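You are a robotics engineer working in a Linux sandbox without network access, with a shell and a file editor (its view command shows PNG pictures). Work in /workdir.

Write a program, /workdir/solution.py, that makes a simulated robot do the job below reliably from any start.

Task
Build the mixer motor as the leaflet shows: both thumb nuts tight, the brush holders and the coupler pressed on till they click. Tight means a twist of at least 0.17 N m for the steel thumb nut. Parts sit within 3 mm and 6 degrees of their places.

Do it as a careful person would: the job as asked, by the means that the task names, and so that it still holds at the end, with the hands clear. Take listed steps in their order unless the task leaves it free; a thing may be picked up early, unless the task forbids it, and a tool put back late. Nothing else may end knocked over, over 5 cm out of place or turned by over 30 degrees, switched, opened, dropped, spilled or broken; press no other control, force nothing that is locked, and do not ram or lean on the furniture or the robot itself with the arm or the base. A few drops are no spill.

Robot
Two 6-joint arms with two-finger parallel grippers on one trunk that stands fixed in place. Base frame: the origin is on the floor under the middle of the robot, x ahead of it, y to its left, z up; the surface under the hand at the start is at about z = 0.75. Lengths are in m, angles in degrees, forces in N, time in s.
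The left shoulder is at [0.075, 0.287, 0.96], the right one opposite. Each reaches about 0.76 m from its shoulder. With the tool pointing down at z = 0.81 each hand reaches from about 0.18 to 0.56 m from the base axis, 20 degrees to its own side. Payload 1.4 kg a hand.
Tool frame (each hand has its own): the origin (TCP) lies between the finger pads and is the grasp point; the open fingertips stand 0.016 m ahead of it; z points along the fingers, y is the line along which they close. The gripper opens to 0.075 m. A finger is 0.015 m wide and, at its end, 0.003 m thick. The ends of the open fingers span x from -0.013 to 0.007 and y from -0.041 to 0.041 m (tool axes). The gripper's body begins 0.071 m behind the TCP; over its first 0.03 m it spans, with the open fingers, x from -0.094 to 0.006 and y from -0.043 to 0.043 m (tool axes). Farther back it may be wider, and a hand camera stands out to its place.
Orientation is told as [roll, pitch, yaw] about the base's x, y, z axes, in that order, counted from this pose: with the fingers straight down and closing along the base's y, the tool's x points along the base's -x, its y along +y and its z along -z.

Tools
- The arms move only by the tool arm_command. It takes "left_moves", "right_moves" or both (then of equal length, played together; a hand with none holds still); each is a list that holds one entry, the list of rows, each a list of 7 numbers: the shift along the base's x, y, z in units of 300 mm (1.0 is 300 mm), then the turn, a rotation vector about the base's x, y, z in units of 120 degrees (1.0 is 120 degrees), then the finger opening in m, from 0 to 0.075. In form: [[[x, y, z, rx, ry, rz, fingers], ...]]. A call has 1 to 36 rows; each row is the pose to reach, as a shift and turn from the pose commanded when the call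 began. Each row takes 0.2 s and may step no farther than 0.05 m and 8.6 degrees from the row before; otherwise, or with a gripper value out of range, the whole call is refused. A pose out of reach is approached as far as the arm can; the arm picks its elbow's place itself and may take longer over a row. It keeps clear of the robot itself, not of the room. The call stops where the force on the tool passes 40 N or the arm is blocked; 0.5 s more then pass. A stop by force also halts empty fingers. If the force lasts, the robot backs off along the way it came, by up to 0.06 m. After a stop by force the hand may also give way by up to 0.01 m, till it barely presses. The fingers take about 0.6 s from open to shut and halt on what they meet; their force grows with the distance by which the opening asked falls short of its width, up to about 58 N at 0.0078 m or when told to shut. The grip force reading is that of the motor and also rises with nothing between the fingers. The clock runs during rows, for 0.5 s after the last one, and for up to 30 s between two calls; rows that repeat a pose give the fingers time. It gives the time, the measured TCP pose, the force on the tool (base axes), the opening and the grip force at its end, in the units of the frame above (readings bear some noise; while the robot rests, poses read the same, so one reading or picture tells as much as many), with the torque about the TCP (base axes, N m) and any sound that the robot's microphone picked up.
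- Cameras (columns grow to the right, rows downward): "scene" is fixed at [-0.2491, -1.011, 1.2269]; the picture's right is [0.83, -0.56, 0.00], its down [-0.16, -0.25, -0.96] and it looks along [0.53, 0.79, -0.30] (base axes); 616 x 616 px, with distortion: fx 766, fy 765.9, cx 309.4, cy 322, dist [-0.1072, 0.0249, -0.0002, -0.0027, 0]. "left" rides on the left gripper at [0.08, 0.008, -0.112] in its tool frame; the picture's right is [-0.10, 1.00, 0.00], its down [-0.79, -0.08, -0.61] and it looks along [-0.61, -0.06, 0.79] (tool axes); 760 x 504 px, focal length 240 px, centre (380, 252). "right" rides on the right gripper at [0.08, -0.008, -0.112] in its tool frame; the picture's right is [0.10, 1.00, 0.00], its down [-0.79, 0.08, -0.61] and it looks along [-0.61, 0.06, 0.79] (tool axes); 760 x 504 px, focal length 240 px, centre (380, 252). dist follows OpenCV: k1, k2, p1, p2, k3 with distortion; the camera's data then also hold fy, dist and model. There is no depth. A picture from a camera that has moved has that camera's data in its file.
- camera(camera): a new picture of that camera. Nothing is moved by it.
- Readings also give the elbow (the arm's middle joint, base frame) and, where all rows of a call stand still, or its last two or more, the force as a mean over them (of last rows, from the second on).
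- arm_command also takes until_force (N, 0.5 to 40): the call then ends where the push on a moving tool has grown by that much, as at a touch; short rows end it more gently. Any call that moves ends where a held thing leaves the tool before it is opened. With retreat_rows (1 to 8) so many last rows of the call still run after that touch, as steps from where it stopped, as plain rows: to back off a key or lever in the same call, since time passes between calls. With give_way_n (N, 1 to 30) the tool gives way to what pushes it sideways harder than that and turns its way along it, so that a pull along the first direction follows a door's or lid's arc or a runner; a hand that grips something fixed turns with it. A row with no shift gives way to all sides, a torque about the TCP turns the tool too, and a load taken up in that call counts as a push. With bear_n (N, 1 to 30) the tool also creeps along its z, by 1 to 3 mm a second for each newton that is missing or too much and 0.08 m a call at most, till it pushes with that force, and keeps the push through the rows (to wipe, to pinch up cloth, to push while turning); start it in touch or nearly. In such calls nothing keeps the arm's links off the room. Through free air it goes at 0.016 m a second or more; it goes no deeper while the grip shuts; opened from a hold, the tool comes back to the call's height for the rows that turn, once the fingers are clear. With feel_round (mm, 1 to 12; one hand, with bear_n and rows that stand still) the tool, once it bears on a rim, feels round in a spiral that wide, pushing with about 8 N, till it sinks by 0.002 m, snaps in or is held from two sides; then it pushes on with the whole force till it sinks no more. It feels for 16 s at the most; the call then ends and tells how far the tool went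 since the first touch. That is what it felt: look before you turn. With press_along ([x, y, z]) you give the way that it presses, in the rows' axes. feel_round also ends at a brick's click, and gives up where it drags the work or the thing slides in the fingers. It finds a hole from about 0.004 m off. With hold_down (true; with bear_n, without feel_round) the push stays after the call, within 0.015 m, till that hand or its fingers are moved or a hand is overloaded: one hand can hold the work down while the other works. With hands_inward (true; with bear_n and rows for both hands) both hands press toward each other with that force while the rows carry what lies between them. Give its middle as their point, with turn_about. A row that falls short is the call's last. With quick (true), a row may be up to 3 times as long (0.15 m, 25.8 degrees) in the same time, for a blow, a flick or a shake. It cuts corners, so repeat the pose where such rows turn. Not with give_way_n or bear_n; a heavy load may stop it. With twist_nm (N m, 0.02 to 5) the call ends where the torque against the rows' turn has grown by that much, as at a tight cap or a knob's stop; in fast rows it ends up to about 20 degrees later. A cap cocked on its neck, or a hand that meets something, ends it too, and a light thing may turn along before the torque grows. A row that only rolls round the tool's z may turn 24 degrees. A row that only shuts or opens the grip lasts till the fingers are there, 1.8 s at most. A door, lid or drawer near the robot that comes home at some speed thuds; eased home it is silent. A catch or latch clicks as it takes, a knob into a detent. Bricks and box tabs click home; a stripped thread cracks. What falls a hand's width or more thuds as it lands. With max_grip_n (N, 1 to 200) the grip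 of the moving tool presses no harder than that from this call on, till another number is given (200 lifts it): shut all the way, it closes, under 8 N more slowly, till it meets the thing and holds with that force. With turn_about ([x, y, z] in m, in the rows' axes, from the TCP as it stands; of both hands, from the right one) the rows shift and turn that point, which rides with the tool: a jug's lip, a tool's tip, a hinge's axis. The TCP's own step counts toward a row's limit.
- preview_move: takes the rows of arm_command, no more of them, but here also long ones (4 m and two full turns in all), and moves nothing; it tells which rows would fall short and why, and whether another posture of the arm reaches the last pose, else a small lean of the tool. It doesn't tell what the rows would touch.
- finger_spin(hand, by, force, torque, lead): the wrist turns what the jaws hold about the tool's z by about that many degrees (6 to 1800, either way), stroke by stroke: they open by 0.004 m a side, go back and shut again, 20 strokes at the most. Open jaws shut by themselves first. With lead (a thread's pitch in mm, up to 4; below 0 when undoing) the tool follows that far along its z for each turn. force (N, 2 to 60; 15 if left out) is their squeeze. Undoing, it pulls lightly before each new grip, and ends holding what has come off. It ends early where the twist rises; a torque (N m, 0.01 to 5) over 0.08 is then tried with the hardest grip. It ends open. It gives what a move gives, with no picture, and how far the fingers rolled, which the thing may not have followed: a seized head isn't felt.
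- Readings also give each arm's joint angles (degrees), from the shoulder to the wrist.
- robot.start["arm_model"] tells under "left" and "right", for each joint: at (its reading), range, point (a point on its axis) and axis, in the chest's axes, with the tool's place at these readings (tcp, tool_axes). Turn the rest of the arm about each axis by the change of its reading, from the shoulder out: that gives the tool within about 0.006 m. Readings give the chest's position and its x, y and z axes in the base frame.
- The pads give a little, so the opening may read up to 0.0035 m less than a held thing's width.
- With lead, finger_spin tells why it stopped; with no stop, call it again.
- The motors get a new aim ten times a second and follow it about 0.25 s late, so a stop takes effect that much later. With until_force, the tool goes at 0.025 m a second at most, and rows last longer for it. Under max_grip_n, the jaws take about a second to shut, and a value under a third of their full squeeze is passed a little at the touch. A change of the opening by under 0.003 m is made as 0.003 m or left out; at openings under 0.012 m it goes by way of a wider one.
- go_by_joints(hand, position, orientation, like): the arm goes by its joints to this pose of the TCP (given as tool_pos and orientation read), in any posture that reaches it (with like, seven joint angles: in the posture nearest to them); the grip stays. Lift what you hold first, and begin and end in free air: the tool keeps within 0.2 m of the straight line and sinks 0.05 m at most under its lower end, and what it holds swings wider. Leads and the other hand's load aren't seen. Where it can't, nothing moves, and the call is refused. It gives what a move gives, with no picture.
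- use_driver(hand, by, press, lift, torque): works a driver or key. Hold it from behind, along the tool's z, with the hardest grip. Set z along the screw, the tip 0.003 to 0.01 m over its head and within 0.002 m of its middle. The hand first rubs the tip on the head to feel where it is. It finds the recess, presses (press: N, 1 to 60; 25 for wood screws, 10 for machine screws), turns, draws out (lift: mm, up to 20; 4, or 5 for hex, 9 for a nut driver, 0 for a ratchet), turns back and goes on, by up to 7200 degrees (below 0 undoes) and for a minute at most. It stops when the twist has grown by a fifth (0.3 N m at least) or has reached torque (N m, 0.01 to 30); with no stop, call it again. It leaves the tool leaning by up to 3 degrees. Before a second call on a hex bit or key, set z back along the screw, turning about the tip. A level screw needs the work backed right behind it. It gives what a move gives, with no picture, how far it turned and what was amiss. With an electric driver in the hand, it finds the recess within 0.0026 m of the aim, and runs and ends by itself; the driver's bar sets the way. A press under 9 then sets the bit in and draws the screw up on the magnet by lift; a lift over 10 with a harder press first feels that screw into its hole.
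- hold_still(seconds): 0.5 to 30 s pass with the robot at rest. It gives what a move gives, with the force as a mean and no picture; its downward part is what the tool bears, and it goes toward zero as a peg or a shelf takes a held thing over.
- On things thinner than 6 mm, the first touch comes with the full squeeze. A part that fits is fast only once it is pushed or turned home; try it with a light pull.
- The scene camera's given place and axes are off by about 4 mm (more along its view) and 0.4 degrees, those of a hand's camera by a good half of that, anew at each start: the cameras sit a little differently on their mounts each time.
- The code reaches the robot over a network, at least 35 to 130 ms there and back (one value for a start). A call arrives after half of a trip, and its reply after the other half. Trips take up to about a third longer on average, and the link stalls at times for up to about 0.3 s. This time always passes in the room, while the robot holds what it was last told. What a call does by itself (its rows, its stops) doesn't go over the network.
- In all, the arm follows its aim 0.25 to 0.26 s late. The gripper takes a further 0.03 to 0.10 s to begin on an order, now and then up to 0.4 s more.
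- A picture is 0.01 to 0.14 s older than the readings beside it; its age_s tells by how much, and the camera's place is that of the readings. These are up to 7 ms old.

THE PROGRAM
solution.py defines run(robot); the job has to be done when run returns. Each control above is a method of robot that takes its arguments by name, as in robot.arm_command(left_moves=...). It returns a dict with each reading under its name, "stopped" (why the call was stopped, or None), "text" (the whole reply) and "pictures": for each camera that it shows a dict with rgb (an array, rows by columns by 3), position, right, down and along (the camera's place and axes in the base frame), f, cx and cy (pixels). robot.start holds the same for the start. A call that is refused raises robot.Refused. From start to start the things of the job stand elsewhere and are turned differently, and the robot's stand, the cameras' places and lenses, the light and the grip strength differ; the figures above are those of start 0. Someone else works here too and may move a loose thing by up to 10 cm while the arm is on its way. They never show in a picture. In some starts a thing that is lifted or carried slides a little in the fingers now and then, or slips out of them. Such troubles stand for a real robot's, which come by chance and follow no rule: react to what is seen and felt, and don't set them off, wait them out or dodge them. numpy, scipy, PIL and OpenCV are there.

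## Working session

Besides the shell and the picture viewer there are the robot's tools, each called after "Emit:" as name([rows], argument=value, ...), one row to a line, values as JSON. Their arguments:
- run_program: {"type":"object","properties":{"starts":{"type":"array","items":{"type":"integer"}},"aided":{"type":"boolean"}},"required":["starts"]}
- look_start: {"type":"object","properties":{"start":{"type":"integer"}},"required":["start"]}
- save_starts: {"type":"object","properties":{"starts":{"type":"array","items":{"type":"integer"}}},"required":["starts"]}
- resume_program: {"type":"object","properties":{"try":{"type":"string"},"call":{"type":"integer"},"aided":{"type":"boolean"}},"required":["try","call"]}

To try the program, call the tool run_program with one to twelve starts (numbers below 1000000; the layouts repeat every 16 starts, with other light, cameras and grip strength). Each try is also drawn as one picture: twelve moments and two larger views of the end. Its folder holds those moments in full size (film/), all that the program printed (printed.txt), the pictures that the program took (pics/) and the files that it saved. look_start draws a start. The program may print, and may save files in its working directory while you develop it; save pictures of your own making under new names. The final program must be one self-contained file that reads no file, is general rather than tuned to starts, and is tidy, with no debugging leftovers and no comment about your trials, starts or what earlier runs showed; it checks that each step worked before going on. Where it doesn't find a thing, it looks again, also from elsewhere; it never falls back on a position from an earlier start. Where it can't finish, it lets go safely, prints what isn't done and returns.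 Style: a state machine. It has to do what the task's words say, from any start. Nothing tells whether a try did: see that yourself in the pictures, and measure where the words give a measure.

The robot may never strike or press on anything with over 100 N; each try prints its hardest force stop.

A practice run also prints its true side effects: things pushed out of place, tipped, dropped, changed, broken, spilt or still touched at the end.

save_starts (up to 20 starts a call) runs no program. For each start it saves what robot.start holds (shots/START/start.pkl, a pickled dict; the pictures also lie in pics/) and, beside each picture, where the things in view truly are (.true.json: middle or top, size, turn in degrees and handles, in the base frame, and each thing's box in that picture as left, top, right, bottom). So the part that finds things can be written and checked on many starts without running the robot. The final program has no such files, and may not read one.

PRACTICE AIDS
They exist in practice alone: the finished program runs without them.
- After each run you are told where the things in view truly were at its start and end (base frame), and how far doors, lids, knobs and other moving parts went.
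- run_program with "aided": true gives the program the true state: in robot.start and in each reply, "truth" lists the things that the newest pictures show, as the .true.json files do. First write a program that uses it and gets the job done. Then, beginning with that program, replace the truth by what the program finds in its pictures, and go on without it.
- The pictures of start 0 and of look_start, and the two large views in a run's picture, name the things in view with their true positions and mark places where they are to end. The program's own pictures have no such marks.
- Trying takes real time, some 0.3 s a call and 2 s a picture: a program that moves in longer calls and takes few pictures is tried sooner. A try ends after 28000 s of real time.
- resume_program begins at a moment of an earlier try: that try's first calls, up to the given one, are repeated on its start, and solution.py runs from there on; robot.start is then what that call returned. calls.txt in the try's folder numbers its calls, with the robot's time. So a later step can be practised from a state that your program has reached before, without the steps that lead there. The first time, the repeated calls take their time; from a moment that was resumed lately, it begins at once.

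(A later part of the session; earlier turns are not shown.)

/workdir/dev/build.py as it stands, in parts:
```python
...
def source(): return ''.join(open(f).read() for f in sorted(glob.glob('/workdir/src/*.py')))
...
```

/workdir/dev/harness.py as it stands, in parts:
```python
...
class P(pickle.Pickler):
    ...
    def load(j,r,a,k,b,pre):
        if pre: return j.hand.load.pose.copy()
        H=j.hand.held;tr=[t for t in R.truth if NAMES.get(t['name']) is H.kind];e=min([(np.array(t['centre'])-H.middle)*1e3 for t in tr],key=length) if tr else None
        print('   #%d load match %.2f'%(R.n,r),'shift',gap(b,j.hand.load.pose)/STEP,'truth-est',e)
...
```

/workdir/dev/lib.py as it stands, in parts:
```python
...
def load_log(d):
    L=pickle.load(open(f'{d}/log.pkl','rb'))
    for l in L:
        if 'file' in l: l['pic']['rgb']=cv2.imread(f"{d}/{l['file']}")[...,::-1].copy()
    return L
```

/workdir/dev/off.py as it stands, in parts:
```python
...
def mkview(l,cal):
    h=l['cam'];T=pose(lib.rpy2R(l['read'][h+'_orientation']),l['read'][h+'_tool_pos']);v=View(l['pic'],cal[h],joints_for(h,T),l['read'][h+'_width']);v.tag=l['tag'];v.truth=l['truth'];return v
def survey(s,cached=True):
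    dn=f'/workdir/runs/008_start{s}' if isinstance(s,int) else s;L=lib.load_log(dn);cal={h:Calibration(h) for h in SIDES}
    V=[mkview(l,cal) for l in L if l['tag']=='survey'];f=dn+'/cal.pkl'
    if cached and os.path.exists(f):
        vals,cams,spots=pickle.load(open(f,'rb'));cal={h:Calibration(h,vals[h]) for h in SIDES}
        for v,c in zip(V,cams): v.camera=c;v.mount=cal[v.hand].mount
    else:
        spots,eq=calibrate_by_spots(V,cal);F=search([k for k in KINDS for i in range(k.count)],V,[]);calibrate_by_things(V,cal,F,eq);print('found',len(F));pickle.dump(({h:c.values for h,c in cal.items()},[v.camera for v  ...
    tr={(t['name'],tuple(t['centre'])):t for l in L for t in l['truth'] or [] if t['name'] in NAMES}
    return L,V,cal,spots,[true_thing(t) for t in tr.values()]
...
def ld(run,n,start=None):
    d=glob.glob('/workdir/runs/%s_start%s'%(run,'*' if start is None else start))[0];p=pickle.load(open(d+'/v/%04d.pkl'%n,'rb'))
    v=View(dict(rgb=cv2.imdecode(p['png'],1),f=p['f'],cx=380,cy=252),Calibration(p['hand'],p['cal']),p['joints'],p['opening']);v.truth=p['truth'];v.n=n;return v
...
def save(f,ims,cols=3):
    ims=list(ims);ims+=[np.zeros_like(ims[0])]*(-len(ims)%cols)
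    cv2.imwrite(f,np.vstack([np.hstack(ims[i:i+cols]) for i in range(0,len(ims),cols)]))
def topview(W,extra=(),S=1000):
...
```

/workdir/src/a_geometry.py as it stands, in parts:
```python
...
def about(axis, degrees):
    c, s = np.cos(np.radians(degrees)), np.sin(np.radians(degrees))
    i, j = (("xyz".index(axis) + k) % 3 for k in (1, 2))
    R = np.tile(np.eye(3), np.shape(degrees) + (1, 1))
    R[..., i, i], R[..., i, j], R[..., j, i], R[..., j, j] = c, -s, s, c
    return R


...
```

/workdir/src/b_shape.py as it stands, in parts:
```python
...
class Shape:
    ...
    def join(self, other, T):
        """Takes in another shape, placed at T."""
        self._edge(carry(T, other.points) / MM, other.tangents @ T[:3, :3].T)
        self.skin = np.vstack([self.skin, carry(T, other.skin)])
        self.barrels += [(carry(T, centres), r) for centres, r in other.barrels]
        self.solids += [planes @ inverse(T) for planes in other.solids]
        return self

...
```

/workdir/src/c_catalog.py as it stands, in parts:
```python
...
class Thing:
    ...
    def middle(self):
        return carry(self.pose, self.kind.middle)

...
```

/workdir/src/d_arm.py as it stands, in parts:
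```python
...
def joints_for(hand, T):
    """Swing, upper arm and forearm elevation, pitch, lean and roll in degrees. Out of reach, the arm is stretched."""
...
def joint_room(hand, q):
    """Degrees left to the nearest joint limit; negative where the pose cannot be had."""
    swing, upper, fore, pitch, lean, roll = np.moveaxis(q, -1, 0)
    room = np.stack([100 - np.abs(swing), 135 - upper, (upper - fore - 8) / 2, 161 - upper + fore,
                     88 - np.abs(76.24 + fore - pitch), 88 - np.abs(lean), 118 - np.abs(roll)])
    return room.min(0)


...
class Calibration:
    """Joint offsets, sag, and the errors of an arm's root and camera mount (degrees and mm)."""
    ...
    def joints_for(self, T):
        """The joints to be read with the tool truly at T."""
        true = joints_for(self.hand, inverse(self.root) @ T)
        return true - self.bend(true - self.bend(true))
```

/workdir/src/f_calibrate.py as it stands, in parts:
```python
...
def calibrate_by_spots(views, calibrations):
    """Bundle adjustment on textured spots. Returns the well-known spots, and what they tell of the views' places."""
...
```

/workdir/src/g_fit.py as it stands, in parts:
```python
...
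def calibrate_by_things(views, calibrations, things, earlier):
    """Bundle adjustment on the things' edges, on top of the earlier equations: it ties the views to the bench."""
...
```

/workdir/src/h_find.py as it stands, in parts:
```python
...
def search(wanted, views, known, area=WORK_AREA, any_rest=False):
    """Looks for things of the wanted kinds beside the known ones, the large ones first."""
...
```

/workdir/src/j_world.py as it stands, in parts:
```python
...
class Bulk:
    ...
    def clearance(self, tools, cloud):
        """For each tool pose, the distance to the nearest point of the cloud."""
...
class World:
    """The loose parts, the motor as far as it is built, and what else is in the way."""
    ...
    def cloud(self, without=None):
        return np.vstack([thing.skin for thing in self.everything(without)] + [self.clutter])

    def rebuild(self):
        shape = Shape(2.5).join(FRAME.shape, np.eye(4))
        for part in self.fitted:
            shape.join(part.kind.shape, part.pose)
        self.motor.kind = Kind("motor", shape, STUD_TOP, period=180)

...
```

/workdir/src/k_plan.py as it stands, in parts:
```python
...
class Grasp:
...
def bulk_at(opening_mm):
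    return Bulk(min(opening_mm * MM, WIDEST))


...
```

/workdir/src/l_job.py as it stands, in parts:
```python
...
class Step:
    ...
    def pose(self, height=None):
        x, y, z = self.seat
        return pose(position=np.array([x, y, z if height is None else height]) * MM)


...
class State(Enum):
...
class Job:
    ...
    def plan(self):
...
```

Emit:
run_program(starts=[16,19,21,22,24,25,26,27], aided=true)

```text
start 16: the program ran to its end; ended at 83 s after 52 calls; force stops 0; side effects: none; picture: runs/025_start16/film.png
truly, at the start (base frame, m): motor frame middle [0.485, 0.047, 0.804], turned -96.0 degrees; ball bearing middle [0.401, 0.122, 0.755], turned -180.0 degrees; ball bearing middle [0.455, -0.065, 0.755], turned 107.0 degrees; long brass pillar middle [0.404, -0.007, 0.769], turned -178.0 degrees; short blue pillar middle [0.454, -0.191, 0.76], turned 66.0 degrees; long brass pillar middle [0.342, -0.148, 0.769], turned 108.0 degrees; short blue pillar middle [0.314, -0.271, 0.76], turned -60.0 degrees; stator middle [0.366, 0.348, 0.766], turned 129.0 degrees; armature middle [0.5, -0.132, 0.811], turned 93.0 degrees; bearing bridge middle [0.484, 0.2, 0.756], turned 164.0 degrees; cooling fan middle [0.486, 0.377, 0.759], turned 145.0 degrees; brush holder middle [0.593, -0.06, 0.758], turned -5.0 degrees; steel thumb nut middle [0.417, -0.36, 0.757], turned 46.0 degrees; brush holder middle [0.435, -0.288, 0.758], turned 20.0 degrees; steel thumb nut middle [0.36, -0.049, 0.757], turned -161.0 degrees; black coupler middle [0.579, 0.05, 0.759], turned 145.0 degrees
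truly, at the end (base frame, m): motor frame middle [0.485, 0.047, 0.804], turned -96.0 degrees; ball bearing middle [0.401, 0.122, 0.755], turned -180.0 degrees; ball bearing middle [0.455, -0.065, 0.755], turned 107.0 degrees; long brass pillar middle [0.404, -0.007, 0.769], turned -178.0 degrees; short blue pillar middle [0.454, -0.191, 0.76], turned 66.0 degrees; long brass pillar middle [0.342, -0.148, 0.769], turned 108.0 degrees; short blue pillar middle [0.314, -0.271, 0.76], turned -60.0 degrees; stator middle [0.366, 0.348, 0.766], turned 129.0 degrees; armature middle [0.5, -0.132, 0.811], turned 93.0 degrees; bearing bridge middle [0.484, 0.2, 0.756], turned 164.0 degrees; cooling fan middle [0.486, 0.377, 0.759], turned 145.0 degrees; brush holder middle [0.593, -0.06, 0.758], turned -5.0 degrees; steel thumb nut middle [0.417, -0.36, 0.757], turned 46.0 degrees; brush holder middle [0.435, -0.288, 0.758], turned 20.0 degrees; steel thumb nut middle [0.36, -0.049, 0.757], turned -161.0 degrees; black coupler middle [0.579, 0.05, 0.759], turned 145.0 degrees
end State.PLAN left 15 t 83.3 calls 52 real 125

start 19: the program ran to its end; ended at 79 s after 52 calls; force stops 0; side effects: none; picture: runs/025_start19/film.png
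truly, at the start (base frame, m): motor frame middle [0.455, -0.031, 0.804], turned -84.0 degrees; ball bearing middle [0.391, 0.082, 0.755], turned 142.0 degrees; ball bearing middle [0.324, 0.063, 0.755], turned -69.0 degrees; long brass pillar middle [0.565, -0.241, 0.769], turned 42.0 degrees; short blue pillar middle [0.323, -0.125, 0.76], turned -21.0 degrees; long brass pillar middle [0.279, -0.122, 0.769], turned -111.0 degrees; short blue pillar middle [0.536, 0.011, 0.76], turned -49.0 degrees; stator middle [0.34, -0.032, 0.766], turned -110.0 degrees; armature middle [0.321, -0.299, 0.811], turned 93.0 degrees; bearing bridge middle [0.407, 0.196, 0.756], turned 149.0 degrees; cooling fan middle [0.43, 0.321, 0.759], turned 113.0 degrees; brush holder middle [0.477, 0.107, 0.758], turned 69.0 degrees; steel thumb nut middle [0.396, -0.23, 0.757], turned -135.0 degrees; brush holder middle [0.429, -0.138, 0.758], turned 128.0 degrees; steel thumb nut middle [0.484, -0.413, 0.757], turned 52.0 degrees; black coupler middle [0.28, 0.195, 0.759], turned 46.0 degrees
truly, at the end (base frame, m): motor frame middle [0.455, -0.031, 0.804], turned -84.0 degrees; ball bearing middle [0.391, 0.082, 0.755], turned 142.0 degrees; ball bearing middle [0.324, 0.063, 0.755], turned -69.0 degrees; long brass pillar middle [0.565, -0.241, 0.769], turned 42.0 degrees; short blue pillar middle [0.323, -0.125, 0.76], turned -21.0 degrees; long brass pillar middle [0.279, -0.122, 0.769], turned -111.0 degrees; short blue pillar middle [0.536, 0.011, 0.76], turned -49.0 degrees; stator middle [0.34, -0.032, 0.766], turned -110.0 degrees; armature middle [0.321, -0.299, 0.811], turned 93.0 degrees; bearing bridge middle [0.407, 0.196, 0.756], turned 149.0 degrees; cooling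 fan middle [0.43, 0.321, 0.759], turned 113.0 degrees; brush holder middle [0.477, 0.107, 0.758], turned 69.0 degrees; steel thumb nut middle [0.396, -0.23, 0.757], turned -135.0 degrees; brush holder middle [0.429, -0.138, 0.758], turned 128.0 degrees; steel thumb nut middle [0.484, -0.413, 0.757], turned 52.0 degrees; black coupler middle [0.28, 0.195, 0.759], turned 46.0 degrees
end State.PLAN left 15 t 79.2 calls 52 real 115

start 21: the program ran to its end; ended at 82 s after 52 calls; force stops 0; side effects: none; picture: runs/025_start21/film.png
truly, at the start (base frame, m): motor frame middle [0.56, 0.125, 0.804], turned -179.0 degrees; ball bearing middle [0.56, 0.343, 0.755], turned 117.0 degrees; ball bearing middle [0.638, 0.009, 0.755], turned 16.0 degrees; long brass pillar middle [0.373, 0.0, 0.769], turned -147.0 degrees; short blue pillar middle [0.419, 0.029, 0.76], turned 110.0 degrees; long brass pillar middle [0.475, -0.273, 0.769], turned 160.0 degrees; short blue pillar middle [0.429, -0.277, 0.76], turned -160.0 degrees; stator middle [0.41, 0.267, 0.766], turned -104.0 degrees; armature middle [0.466, -0.112, 0.811], turned 115.0 degrees; bearing bridge middle [0.56, 0.256, 0.756], turned 88.0 degrees; cooling fan middle [0.551, 0.483, 0.759], turned 172.0 degrees; brush holder middle [0.641, 0.267, 0.758], turned 149.0 degrees; steel thumb nut middle [0.529, -0.039, 0.757], turned -139.0 degrees; brush holder middle [0.415, -0.191, 0.758], turned 86.0 degrees; steel thumb nut middle [0.656, -0.228, 0.757], turned -168.0 degrees; black coupler middle [0.513, 0.019, 0.759], turned -62.0 degrees
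truly, at the end (base frame, m): motor frame middle [0.56, 0.125, 0.804], turned -179.0 degrees; ball bearing middle [0.56, 0.343, 0.755], turned 117.0 degrees; ball bearing middle [0.638, 0.009, 0.755], turned 16.0 degrees; long brass pillar middle [0.373, 0.0, 0.769], turned -147.0 degrees; short blue pillar middle [0.419, 0.029, 0.76], turned 110.0 degrees; long brass pillar middle [0.475, -0.273, 0.769], turned 160.0 degrees; short blue pillar middle [0.429, -0.277, 0.76], turned -160.0 degrees; stator middle [0.41, 0.267, 0.766], turned -104.0 degrees; armature middle [0.466, -0.112, 0.811], turned 115.0 degrees; bearing bridge middle [0.56, 0.256, 0.756], turned 88.0 degrees; cooling fan middle [0.551, 0.483, 0.759], turned 172.0 degrees; brush holder middle [0.641, 0.267, 0.758], turned 149.0 degrees; steel thumb nut middle [0.529, -0.039, 0.757], turned -139.0 degrees; brush holder middle [0.415, -0.191, 0.758], turned 86.0 degrees; steel thumb nut middle [0.656, -0.228, 0.757], turned -168.0 degrees; black coupler middle [0.513, 0.019, 0.759], turned -62.0 degrees
end State.PLAN left 15 t 82.5 calls 52 real 119

start 22: the program ran to its end; ended at 79 s after 52 calls; force stops 0; side effects: none; picture: runs/025_start22/film.png
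truly, at the start (base frame, m): motor frame middle [0.601, 0.037, 0.804], turned 94.0 degrees; ball bearing middle [0.479, 0.414, 0.755], turned -59.0 degrees; ball bearing middle [0.524, 0.334, 0.755], turned -112.0 degrees; long brass pillar middle [0.478, 0.061, 0.769], turned -84.0 degrees; short blue pillar middle [0.476, -0.156, 0.76], turned -16.0 degrees; long brass pillar middle [0.509, -0.004, 0.769], turned -167.0 degrees; short blue pillar middle [0.644, -0.257, 0.76], turned 177.0 degrees; stator middle [0.558, 0.227, 0.766], turned -50.0 degrees; armature middle [0.429, -0.242, 0.811], turned -76.0 degrees; bearing bridge middle [0.388, 0.07, 0.756], turned 100.0 degrees; cooling fan middle [0.624, 0.329, 0.759], turned -83.0 degrees; brush holder middle [0.499, -0.226, 0.758], turned 150.0 degrees; steel thumb nut middle [0.521, -0.142, 0.757], turned 77.0 degrees; brush holder middle [0.374, -0.248, 0.758], turned -155.0 degrees; steel thumb nut middle [0.475, 0.114, 0.757], turned 156.0 degrees; black coupler middle [0.452, 0.186, 0.759], turned -156.0 degrees
truly, at the end (base frame, m): motor frame middle [0.601, 0.037, 0.804], turned 94.0 degrees; ball bearing middle [0.479, 0.414, 0.755], turned -59.0 degrees; ball bearing middle [0.524, 0.334, 0.755], turned -112.0 degrees; long brass pillar middle [0.478, 0.061, 0.769], turned -84.0 degrees; short blue pillar middle [0.476, -0.156, 0.76], turned -16.0 degrees; long brass pillar middle [0.509, -0.004, 0.769], turned -167.0 degrees; short blue pillar middle [0.644, -0.257, 0.76], turned 177.0 degrees; stator middle [0.558, 0.227, 0.766], turned -50.0 degrees; armature middle [0.429, -0.242, 0.811], turned -76.0 degrees; bearing bridge middle [0.388, 0.07, 0.756], turned 100.0 degrees; cooling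 fan middle [0.624, 0.329, 0.759], turned -83.0 degrees; brush holder middle [0.499, -0.226, 0.758], turned 150.0 degrees; steel thumb nut middle [0.521, -0.142, 0.757], turned 77.0 degrees; brush holder middle [0.374, -0.248, 0.758], turned -155.0 degrees; steel thumb nut middle [0.475, 0.114, 0.757], turned 156.0 degrees; black coupler middle [0.452, 0.186, 0.759], turned -156.0 degrees
end State.PLAN left 15 t 78.8 calls 52 real 118

start 24: the program ran to its end; ended at 80 s after 52 calls; force stops 0; side effects: none; picture: runs/025_start24/film.png
truly, at the start (base frame, m): motor frame middle [0.457, 0.093, 0.804], turned -1.0 degrees; ball bearing middle [0.275, 0.144, 0.755], turned -81.0 degrees; ball bearing middle [0.277, 0.278, 0.755], turned 145.0 degrees; long brass pillar middle [0.363, -0.06, 0.769], turned -92.0 degrees; short blue pillar middle [0.355, 0.11, 0.76], turned 33.0 degrees; long brass pillar middle [0.319, -0.1, 0.769], turned 34.0 degrees; short blue pillar middle [0.454, -0.043, 0.76], turned -79.0 degrees; stator middle [0.498, 0.392, 0.766], turned -62.0 degrees; armature middle [0.381, -0.111, 0.811], turned 146.0 degrees; bearing bridge middle [0.384, 0.237, 0.756], turned -113.0 degrees; cooling fan middle [0.486, 0.278, 0.759], turned -78.0 degrees; brush holder middle [0.317, 0.038, 0.758], turned -142.0 degrees; steel thumb nut middle [0.512, -0.343, 0.757], turned 37.0 degrees; brush holder middle [0.551, -0.188, 0.758], turned -178.0 degrees; steel thumb nut middle [0.398, 0.01, 0.757], turned 118.0 degrees; black coupler middle [0.343, 0.394, 0.759], turned 19.0 degrees
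truly, at the end (base frame, m): motor frame middle [0.457, 0.093, 0.804], turned -1.0 degrees; ball bearing middle [0.275, 0.144, 0.755], turned -81.0 degrees; ball bearing middle [0.277, 0.278, 0.755], turned 145.0 degrees; long brass pillar middle [0.363, -0.06, 0.769], turned -92.0 degrees; short blue pillar middle [0.355, 0.11, 0.76], turned 33.0 degrees; long brass pillar middle [0.319, -0.1, 0.769], turned 34.0 degrees; short blue pillar middle [0.454, -0.043, 0.76], turned -79.0 degrees; stator middle [0.498, 0.392, 0.766], turned -62.0 degrees; armature middle [0.381, -0.111, 0.811], turned 146.0 degrees; bearing bridge middle [0.384, 0.237, 0.756], turned -113.0 degrees; cooling fan middle [0.486, 0.278, 0.759], turned -78.0 degrees; brush holder middle [0.317, 0.038, 0.758], turned -142.0 degrees; steel thumb nut middle [0.512, -0.343, 0.757], turned 37.0 degrees; brush holder middle [0.551, -0.188, 0.758], turned -178.0 degrees; steel thumb nut middle [0.398, 0.01, 0.757], turned 118.0 degrees; black coupler middle [0.343, 0.394, 0.759], turned 19.0 degrees
end State.PLAN left 15 t 80.1 calls 52 real 127

start 25: the program ran to its end; ended at 84 s after 52 calls; force stops 0; side effects: none; picture: runs/025_start25/film.png
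truly, at the start (base frame, m): motor frame middle [0.525, -0.002, 0.804], turned 180.0 degrees; ball bearing middle [0.41, -0.077, 0.755], turned 44.0 degrees; ball bearing middle [0.38, 0.135, 0.755], turned -65.0 degrees; long brass pillar middle [0.615, -0.352, 0.769], turned 138.0 degrees; short blue pillar middle [0.407, -0.023, 0.76], turned -90.0 degrees; long brass pillar middle [0.479, -0.365, 0.769], turned 57.0 degrees; short blue pillar middle [0.34, -0.064, 0.76], turned -29.0 degrees; stator middle [0.354, 0.395, 0.766], turned 14.0 degrees; armature middle [0.348, -0.205, 0.811], turned -38.0 degrees; bearing bridge middle [0.54, 0.269, 0.756], turned -104.0 degrees; cooling fan middle [0.372, 0.274, 0.759], turned -12.0 degrees; brush holder middle [0.512, 0.086, 0.758], turned -17.0 degrees; steel thumb nut middle [0.475, -0.292, 0.757], turned -76.0 degrees; brush holder middle [0.584, 0.132, 0.758], turned -46.0 degrees; steel thumb nut middle [0.604, -0.237, 0.757], turned -1.0 degrees; black coupler middle [0.594, 0.37, 0.759], turned 50.0 degrees
truly, at the end (base frame, m): motor frame middle [0.525, -0.002, 0.804], turned 180.0 degrees; ball bearing middle [0.41, -0.077, 0.755], turned 44.0 degrees; ball bearing middle [0.38, 0.135, 0.755], turned -65.0 degrees; long brass pillar middle [0.615, -0.352, 0.769], turned 138.0 degrees; short blue pillar middle [0.407, -0.023, 0.76], turned -90.0 degrees; long brass pillar middle [0.479, -0.365, 0.769], turned 57.0 degrees; short blue pillar middle [0.34, -0.064, 0.76], turned -29.0 degrees; stator middle [0.354, 0.395, 0.766], turned 14.0 degrees; armature middle [0.348, -0.205, 0.811], turned -38.0 degrees; bearing bridge middle [0.54, 0.269, 0.756], turned -104.0 degrees; cooling fan middle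 [0.372, 0.274, 0.759], turned -12.0 degrees; brush holder middle [0.512, 0.086, 0.758], turned -17.0 degrees; steel thumb nut middle [0.475, -0.292, 0.757], turned -76.0 degrees; brush holder middle [0.584, 0.132, 0.758], turned -46.0 degrees; steel thumb nut middle [0.604, -0.237, 0.757], turned -1.0 degrees; black coupler middle [0.594, 0.37, 0.759], turned 50.0 degrees
end State.PLAN left 15 t 84.1 calls 52 real 116

start 26: the program ran to its end; ended at 83 s after 52 calls; force stops 0; side effects: none; picture: runs/025_start26/film.png
truly, at the start (base frame, m): motor frame middle [0.524, -0.036, 0.804], turned -95.0 degrees; ball bearing middle [0.359, -0.032, 0.755], turned 46.0 degrees; ball bearing middle [0.407, -0.25, 0.755], turned -153.0 degrees; long brass pillar middle [0.443, -0.056, 0.769], turned 112.0 degrees; short blue pillar middle [0.624, -0.318, 0.76], turned 142.0 degrees; long brass pillar middle [0.462, -0.185, 0.769], turned -164.0 degrees; short blue pillar middle [0.608, -0.054, 0.76], turned -127.0 degrees; stator middle [0.518, 0.242, 0.766], turned -148.0 degrees; armature middle [0.341, -0.265, 0.811], turned 119.0 degrees; bearing bridge middle [0.384, 0.049, 0.756], turned 152.0 degrees; cooling fan middle [0.583, 0.121, 0.759], turned -62.0 degrees; brush holder middle [0.468, 0.07, 0.758], turned -168.0 degrees; steel thumb nut middle [0.539, -0.451, 0.757], turned -70.0 degrees; brush holder middle [0.396, -0.107, 0.758], turned -114.0 degrees; steel thumb nut middle [0.492, -0.302, 0.757], turned 178.0 degrees; black coupler middle [0.358, 0.126, 0.759], turned 46.0 degrees
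truly, at the end (base frame, m): motor frame middle [0.524, -0.036, 0.804], turned -95.0 degrees; ball bearing middle [0.359, -0.032, 0.755], turned 46.0 degrees; ball bearing middle [0.407, -0.25, 0.755], turned -153.0 degrees; long brass pillar middle [0.443, -0.056, 0.769], turned 112.0 degrees; short blue pillar middle [0.624, -0.318, 0.76], turned 142.0 degrees; long brass pillar middle [0.462, -0.185, 0.769], turned -164.0 degrees; short blue pillar middle [0.608, -0.054, 0.76], turned -127.0 degrees; stator middle [0.518, 0.242, 0.766], turned -148.0 degrees; armature middle [0.341, -0.265, 0.811], turned 119.0 degrees; bearing bridge middle [0.384, 0.049, 0.756], turned 152.0 degrees; cooling fan middle [0.583, 0.121, 0.759], turned -62.0 degrees; brush holder middle [0.468, 0.07, 0.758], turned -168.0 degrees; steel thumb nut middle [0.539, -0.451, 0.757], turned -70.0 degrees; brush holder middle [0.396, -0.107, 0.758], turned -114.0 degrees; steel thumb nut middle [0.492, -0.302, 0.757], turned 178.0 degrees; black coupler middle [0.358, 0.126, 0.759], turned 46.0 degrees
end State.PLAN left 15 t 82.7 calls 52 real 127

start 27: the program ran to its end; ended at 81 s after 52 calls; force stops 0; side effects: none; picture: runs/025_start27/film.png
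truly, at the start (base frame, m): motor frame middle [0.502, -0.035, 0.804], turned 82.0 degrees; ball bearing middle [0.32, -0.027, 0.755], turned -135.0 degrees; ball bearing middle [0.411, -0.019, 0.755], turned 130.0 degrees; long brass pillar middle [0.369, -0.422, 0.769], turned 37.0 degrees; short blue pillar middle [0.506, -0.377, 0.76], turned -49.0 degrees; long brass pillar middle [0.339, -0.085, 0.769], turned 83.0 degrees; short blue pillar middle [0.363, -0.305, 0.76], turned -158.0 degrees; stator middle [0.47, 0.129, 0.766], turned -1.0 degrees; armature middle [0.417, -0.265, 0.811], turned 33.0 degrees; bearing bridge middle [0.279, -0.151, 0.756], turned -95.0 degrees; cooling fan middle [0.488, 0.221, 0.759], turned 92.0 degrees; brush holder middle [0.36, 0.083, 0.758], turned 69.0 degrees; steel thumb nut middle [0.387, -0.095, 0.757], turned -3.0 degrees; brush holder middle [0.376, -0.194, 0.758], turned 8.0 degrees; steel thumb nut middle [0.574, -0.265, 0.757], turned -71.0 degrees; black coupler middle [0.376, 0.218, 0.759], turned -81.0 degrees
truly, at the end (base frame, m): motor frame middle [0.502, -0.035, 0.804], turned 82.0 degrees; ball bearing middle [0.32, -0.027, 0.755], turned -135.0 degrees; ball bearing middle [0.411, -0.019, 0.755], turned 130.0 degrees; long brass pillar middle [0.369, -0.422, 0.769], turned 37.0 degrees; short blue pillar middle [0.506, -0.377, 0.76], turned -49.0 degrees; long brass pillar middle [0.339, -0.085, 0.769], turned 83.0 degrees; short blue pillar middle [0.363, -0.305, 0.76], turned -158.0 degrees; stator middle [0.47, 0.129, 0.766], turned -1.0 degrees; armature middle [0.417, -0.265, 0.811], turned 33.0 degrees; bearing bridge middle [0.279, -0.151, 0.756], turned -95.0 degrees; cooling fan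 middle [0.488, 0.221, 0.759], turned 92.0 degrees; brush holder middle [0.36, 0.083, 0.758], turned 69.0 degrees; steel thumb nut middle [0.387, -0.095, 0.757], turned -3.0 degrees; brush holder middle [0.376, -0.194, 0.758], turned 8.0 degrees; steel thumb nut middle [0.574, -0.265, 0.757], turned -71.0 degrees; black coupler middle [0.376, 0.218, 0.759], turned -81.0 degrees
end State.PLAN left 15 t 80.8 calls 52 real 114
```

```bash
cd /workdir; tail -n 4 runs/025_*/out.txt
```

```text
==> runs/025_start16/out.txt <==
== #0 SURVEY t=0 real=0 cpu=0 
== #52 PLAN t=83 real=125 cpu=22 
found 17 of 16 median 0.5 max 1.1 MB 402

==> runs/025_start19/out.txt <==
== #0 SURVEY t=0 real=0 cpu=1 
== #52 PLAN t=79 real=115 cpu=22 
found 17 of 16 median 0.7 max 0.9 MB 388

==> runs/025_start21/out.txt <==
== #0 SURVEY t=0 real=0 cpu=1 
== #52 PLAN t=82 real=119 cpu=22 
found 17 of 16 median 0.8 max 1.1 MB 388

==> runs/025_start22/out.txt <==
== #0 SURVEY t=0 real=0 cpu=1 
== #52 PLAN t=79 real=118 cpu=24 
found 17 of 16 median 0.6 max 1.0 MB 401

==> runs/025_start24/out.txt <==
== #0 SURVEY t=0 real=0 cpu=0 
== #52 PLAN t=80 real=127 cpu=21 
found 17 of 16 median 0.5 max 0.9 MB 389

==> runs/025_start25/out.txt <==
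== #0 SURVEY t=0 real=0 cpu=0 
== #52 PLAN t=84 real=116 cpu=21 
found 17 of 16 median 1.3 max 1.6 MB 393

==> runs/025_start26/out.txt <==
== #0 SURVEY t=0 real=0 cpu=0 
== #52 PLAN t=83 real=127 cpu=22 
found 17 of 16 median 0.8 max 1.0 MB 401

==> runs/025_start27/out.txt <==
== #0 SURVEY t=0 real=0 cpu=0 
== #52 PLAN t=81 real=114 cpu=23 
found 17 of 16 median 0.5 max 1.1 MB 396
```

```bash
cd /workdir/dev; cat >> off.py <<'E'
class Rb: start={f'{h}_{k}':v for h in SIDES for k,v in dict(orientation=[0,0,0],tool_pos=[.3,SIDES[h]*.3,1],width=.07,wrist_force=[0,0,0],torque=[0,0,0]).items()}
def world(l):
    things,spots=pickle.load(open('/workdir/dev/worlds.pkl','rb'))[l]
    return World([Thing(KINDS[k],T,r) for k,T,r in things],spots)
E
cat > mkworlds.py <<'E'
from off import *
out={}
for run,s in [('025',s) for s in(16,19,21,22,24,25,26,27)]+[('017',s) for s in(2,7,13)]+[('008',s) for s in(1,4,12,14,15)]:
    if run=='008':
        L=lib.load_log(f'/workdir/runs/008_start{s}');cal={h:Calibration(h) for h in SIDES};V=[mkview(l,cal) for l in L if l['tag']=='survey']
    else:
        cal={h:Calibration(h) for h in SIDES};V=[ld(run,int(os.path.basename(f)[:4]),s) for f in sorted(glob.glob(f'/workdir/runs/{run}_start{s}/v/*'))[:24]]
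    spots,eq=calibrate_by_spots(V,cal);F=search([k for k in KINDS for i in range(k.count)],V,[]);calibrate_by_things(V,cal,F,eq)
    out[s%16]=([(KINDS.index(t.kind),t.pose,t.rest) for t in F],spots);print(s,len(F),flush=True)
pickle.dump(out,open('worlds.pkl','wb'))
E
time python3 mkworlds.py | tr '\n' ';'
cat > t6.py <<'E'
from off import *
for s in map(int,sys.argv[1:]):
    j=Job(Rb);j.world=W=world(s);out=[]
    while True:
        st=j.plan()
        if st is not State.PICK:
            if not j.stages: break
            out.append(j.stages[0][0].kind.name[:5]+' FAIL');step=j.stages[0].pop();W.fitted.append(Thing(step.kind,step.pose()));W.rebuild();W.things.remove([t for t in W.things if t.kind is step.kind][0]);continue
        m=j.move;t=m.source.thing;out.append('%s %s%d %.0f%s'%(t.kind.name[:5],m.hand[0],m.grasp.pitch,m.cost,'' if j.step else '>'))
        W.things.remove(t)
        if j.step: W.fitted.append(Thing(t.kind,j.step.pose()));W.rebuild();j.stages[0].remove(j.step)
        else: u=m.target.thing;W.things.append(Thing(u.kind,u.settled,u.rest))
        if len(out)>40: break
    print(s,' | '.join(out),flush=True)
E
(python3 t6.py 0 1 2 3 4 5 6 7 > /tmp/a.txt & python3 t6.py 8 9 10 11 12 13 14 15 > /tmp/b.txt; wait); cat /tmp/a.txt /tmp/b.txt
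```

```text
16 17;19 17;21 17;22 17;24 17;25 17;26 17;27 17;2 17;7 17;13 17;1 17;4 17;12 17;14 17;15 17;0 beari l40 6 | brush r-44 13> | brush l4 1 | brush l-44 15> | brush l16 2 | brass l-4 1 | brass l20 2 | stato l-8 1 | armat r32 3 | blue  r20 2 | blue  l36 4 | bridg l-8 1 | thumb l-4 0 | thumb r20 1 | beari l-8 2 | fan l-12 1 | coupl l32 4
1 beari l-32 6 | brush r90 19> | brush r56 13> | brush r20 2 | brush FAIL | brass r20 2 | brass r32 3 | stato l32 3 | armat r28 2 | blue  r20 2 | blue  r32 4 | bridg l32 4 | thumb r20 1 | thumb r32 3 | beari l36 5 | fan r28 2 | coupl l32 3
2 beari l-8 2 | brush r-44 12> | brush r0 1 | brush r90 17> | brush r56 12> | brush l0 1 | brass l0 1 | brass l8 1 | stato l0 0 | armat l-12 1 | blue  r4 1 | blue  l0 1 | bridg l8 0 | thumb r0 0 | thumb l0 0 | beari l0 1 | fan l8 0 | coupl l0 1
3 beari r40 6 | brush r90 17> | brush r56 12> | brush r0 1 | brush l-90 18> | brush l56 13> | brush r12 2 | brass r8 1 | brass r16 1 | stato r8 1 | armat r16 1 | blue  r0 1 | blue  l24 2 | bridg l24 3 | thumb r0 0 | thumb r-12 1 | beari r12 2 | fan l20 1 | coupl r20 2
4 beari r40 6 | brush l90 17> | brush l56 12> | brush r0 1 | brush FAIL | brass r12 1 | brass r24 2 | stato r12 1 | armat r16 1 | blue  r-4 1 | blue  r20 2 | bridg l4 5> | bridg r-8 1 | thumb r0 0 | thumb r16 1 | beari r36 5 | fan l40 4 | coupl r36 4
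5 beari l-12 2 | brush r-44 13> | brush l0 1 | brush FAIL | brass l-8 1 | brass r0 7> | brass l28 3 | stato l20 2 | armat l32 3 | blue  l-8 1 | blue  r0 7> | blue  l28 3 | bridg l24 3 | thumb l28 2 | thumb r32 9> | thumb l28 3 | beari l40 7 | fan l24 1 | coupl l24 2
6 beari l40 6 | brush r90 19> | brush r56 14> | brush l28 3 | brush FAIL | brass l32 4 | brass r40 5 | stato FAIL | armat r48 6 | blue  l36 4 | blue  r40 6 | bridg FAIL | thumb l32 3 | thumb r40 5 | beari l40 6 | fan l36 5 | coupl l36 5
7 beari r-16 4 | brush r-44 12> | brush r0 1 | brush r90 17> | brush r56 12> | brush l0 1 | brass r0 1 | brass r4 1 | stato l0 0 | armat r4 0 | blue  r0 1 | blue  r0 1 | bridg r0 1 | thumb r0 0 | thumb r4 0 | beari l12 2 | fan r0 0 | coupl l12 1
8 beari l-12 1 | brush r90 17> | brush r56 12> | brush l0 1 | brush FAIL | brass l4 1 | brass l-8 1 | stato l4 0 | armat l20 1 | blue  l0 1 | blue  l-8 1 | bridg l8 0 | thumb l0 0 | thumb r32 3 | beari l0 2 | fan l8 0 | coupl l-4 1
9 beari l-28 5 | brush l-44 14> | brush r24 3 | brush l-44 15> | brush l24 3 | brass r-16 2 | brass r32 4 | stato l28 3 | armat r32 3 | blue  r-8 2 | blue  r36 4 | bridg l32 4 | thumb r-8 1 | thumb r32 3 | beari r36 5 | fan l28 2 | coupl l32 3
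10 beari l40 6 | brush l90 18> | brush l56 13> | brush r12 2 | brush r90 19> | brush r56 14> | brush r24 3 | brass r20 2 | brass r28 3 | stato l44 7 | armat r28 2 | blue  r24 2 | blue  r32 5 | bridg r32 4 | thumb r-16 1 | thumb r28 3 | beari r36 5 | fan l36 3 | coupl r24 2
11 beari l40 6 | brush r-44 13> | brush r8 1 | brush r-44 14> | brush r20 2 | brass r-8 1 | brass r24 2 | stato r40 5 | armat r24 1 | blue  r-4 1 | blue  r24 3 | bridg r24 3 | thumb r-4 0 | thumb r24 2 | beari r-16 3 | fan l32 3 | coupl l28 3
12 beari l40 6 | brush r56 13> | brush l12 2 | brush FAIL | brass l16 2 | brass l32 3 | stato l28 3 | armat r32 3 | blue  r20 2 | blue  r36 4 | bridg l32 4 | thumb l16 1 | thumb l24 2 | beari l36 5 | fan l24 2 | coupl l24 2
13 beari l-12 2 | brush r56 12> | brush l0 1 | brush r-44 12> | brush l0 1 | brass l0 1 | brass l0 1 | stato l-8 1 | armat l-4 0 | blue  l0 1 | blue  r-8 1 | bridg l0 0 | thumb l0 0 | thumb r28 3 | beari l0 1 | fan l4 0 | coupl l0 1
14 beari l40 6 | brush l-44 14> | brush l0 1 | brush r-56 23> | brush l56 13> | brush l12 2 | brass l-4 1 | brass r40 5 | stato l16 1 | armat l24 1 | blue  r-12 2 | blue  l36 4 | bridg l16 1 | thumb l0 0 | thumb r36 5 | beari l16 3 | fan l16 1 | coupl l-24 4
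15 beari l0 5> | beari r-12 1 | brush l-90 17> | brush l56 12> | brush r0 1 | brush FAIL | brass r0 1 | brass r0 1 | stato l0 4> | stato r0 0 | armat r0 0 | blue  r0 1 | blue  r20 2 | bridg l0 4> | bridg r0 0 | thumb r0 1 | thumb r24 2 | beari l36 5 | fan l32 3 | coupl l28 3
real	5m15.478s
user	5m9.528s
sys	0m2.099s
```

```bash
cd /workdir/dev; cat > t12.py <<'E'
from off import *
for s in range(16):
    W=world(s)
    for st in STAGES[:7]:
        for step in st: W.fitted.append(Thing(step.kind,step.pose()))
    W.rebuild();W.things=[];C=W.cloud();C=C[C[:,2]>BENCH+.108];out=[]
    for step in STAGES[7]:
        best=(0,)
        for h in SIDES:
            for p in range(-40,41,8):
                yaws=-np.arange(0,720,6.);T=W.motor.pose@step.pose()@pose(about('z',yaws))@Grasp(PINCHES[NUT][0],p).tool
                free=joint_room(h,joints_for(h,T))>8
                if free.any(): free[free]=bulk_at(35).clearance(T[free],C)>5*MM
                n=max(len(x)-2 for x in np.split(yaws,np.flatnonzero(~free)))*6
                if n>best[0]: best=(n,h,p)
        out.append(best)
    print(s,W.motor.middle[:2],out)
E
python3 t12.py
cat > t13.py <<'E'
from off import *
save('/tmp/a.png',[cv2.resize(topview(world(s))[100:720,100:1200],None,fx=.85,fy=.85,interpolation=cv2.INTER_AREA) for s in (1,4,5,6,8,15)],2)
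E
python3 t13.py
```

```text
0 [0.49 0.05] [(120, 'left', 32), (132, 'right', 40)]
1 [ 0.53 -0.02] [(144, 'left', 40), (24, 'left', 40)]
2 [0.41 0.04] [(132, 'left', 32), (150, 'right', 32)]
3 [ 0.46 -0.03] [(138, 'left', 32), (126, 'right', 32)]
4 [ 0.5 -0.1] [(102, 'left', 40), (126, 'right', 32)]
5 [0.56 0.12] [(36, 'left', 32), (162, 'left', 32)]
6 [0.6  0.04] [(90, 'left', 40), (60, 'right', 40)]
7 [ 0.37 -0.06] [(204, 'right', 0), (186, 'right', 32)]
8 [0.46 0.09] [(120, 'left', 8), (168, 'left', 32)]
9 [ 0.52 -0.  ] [(144, 'left', 40), (24, 'left', 40)]
10 [ 0.52 -0.04] [(102, 'left', 40), (120, 'right', 32)]
11 [ 0.5  -0.04] [(108, 'left', 40), (132, 'right', 32)]
12 [0.52 0.03] [(42, 'left', 40), (150, 'right', 40)]
13 [0.42 0.1 ] [(126, 'left', 32), (150, 'left', 0)]
14 [0.49 0.08] [(60, 'left', 16), (138, 'right', 40)]
15 [ 0.28 -0.2 ] [(204, 'right', -24), (90, 'right', -32)]
```

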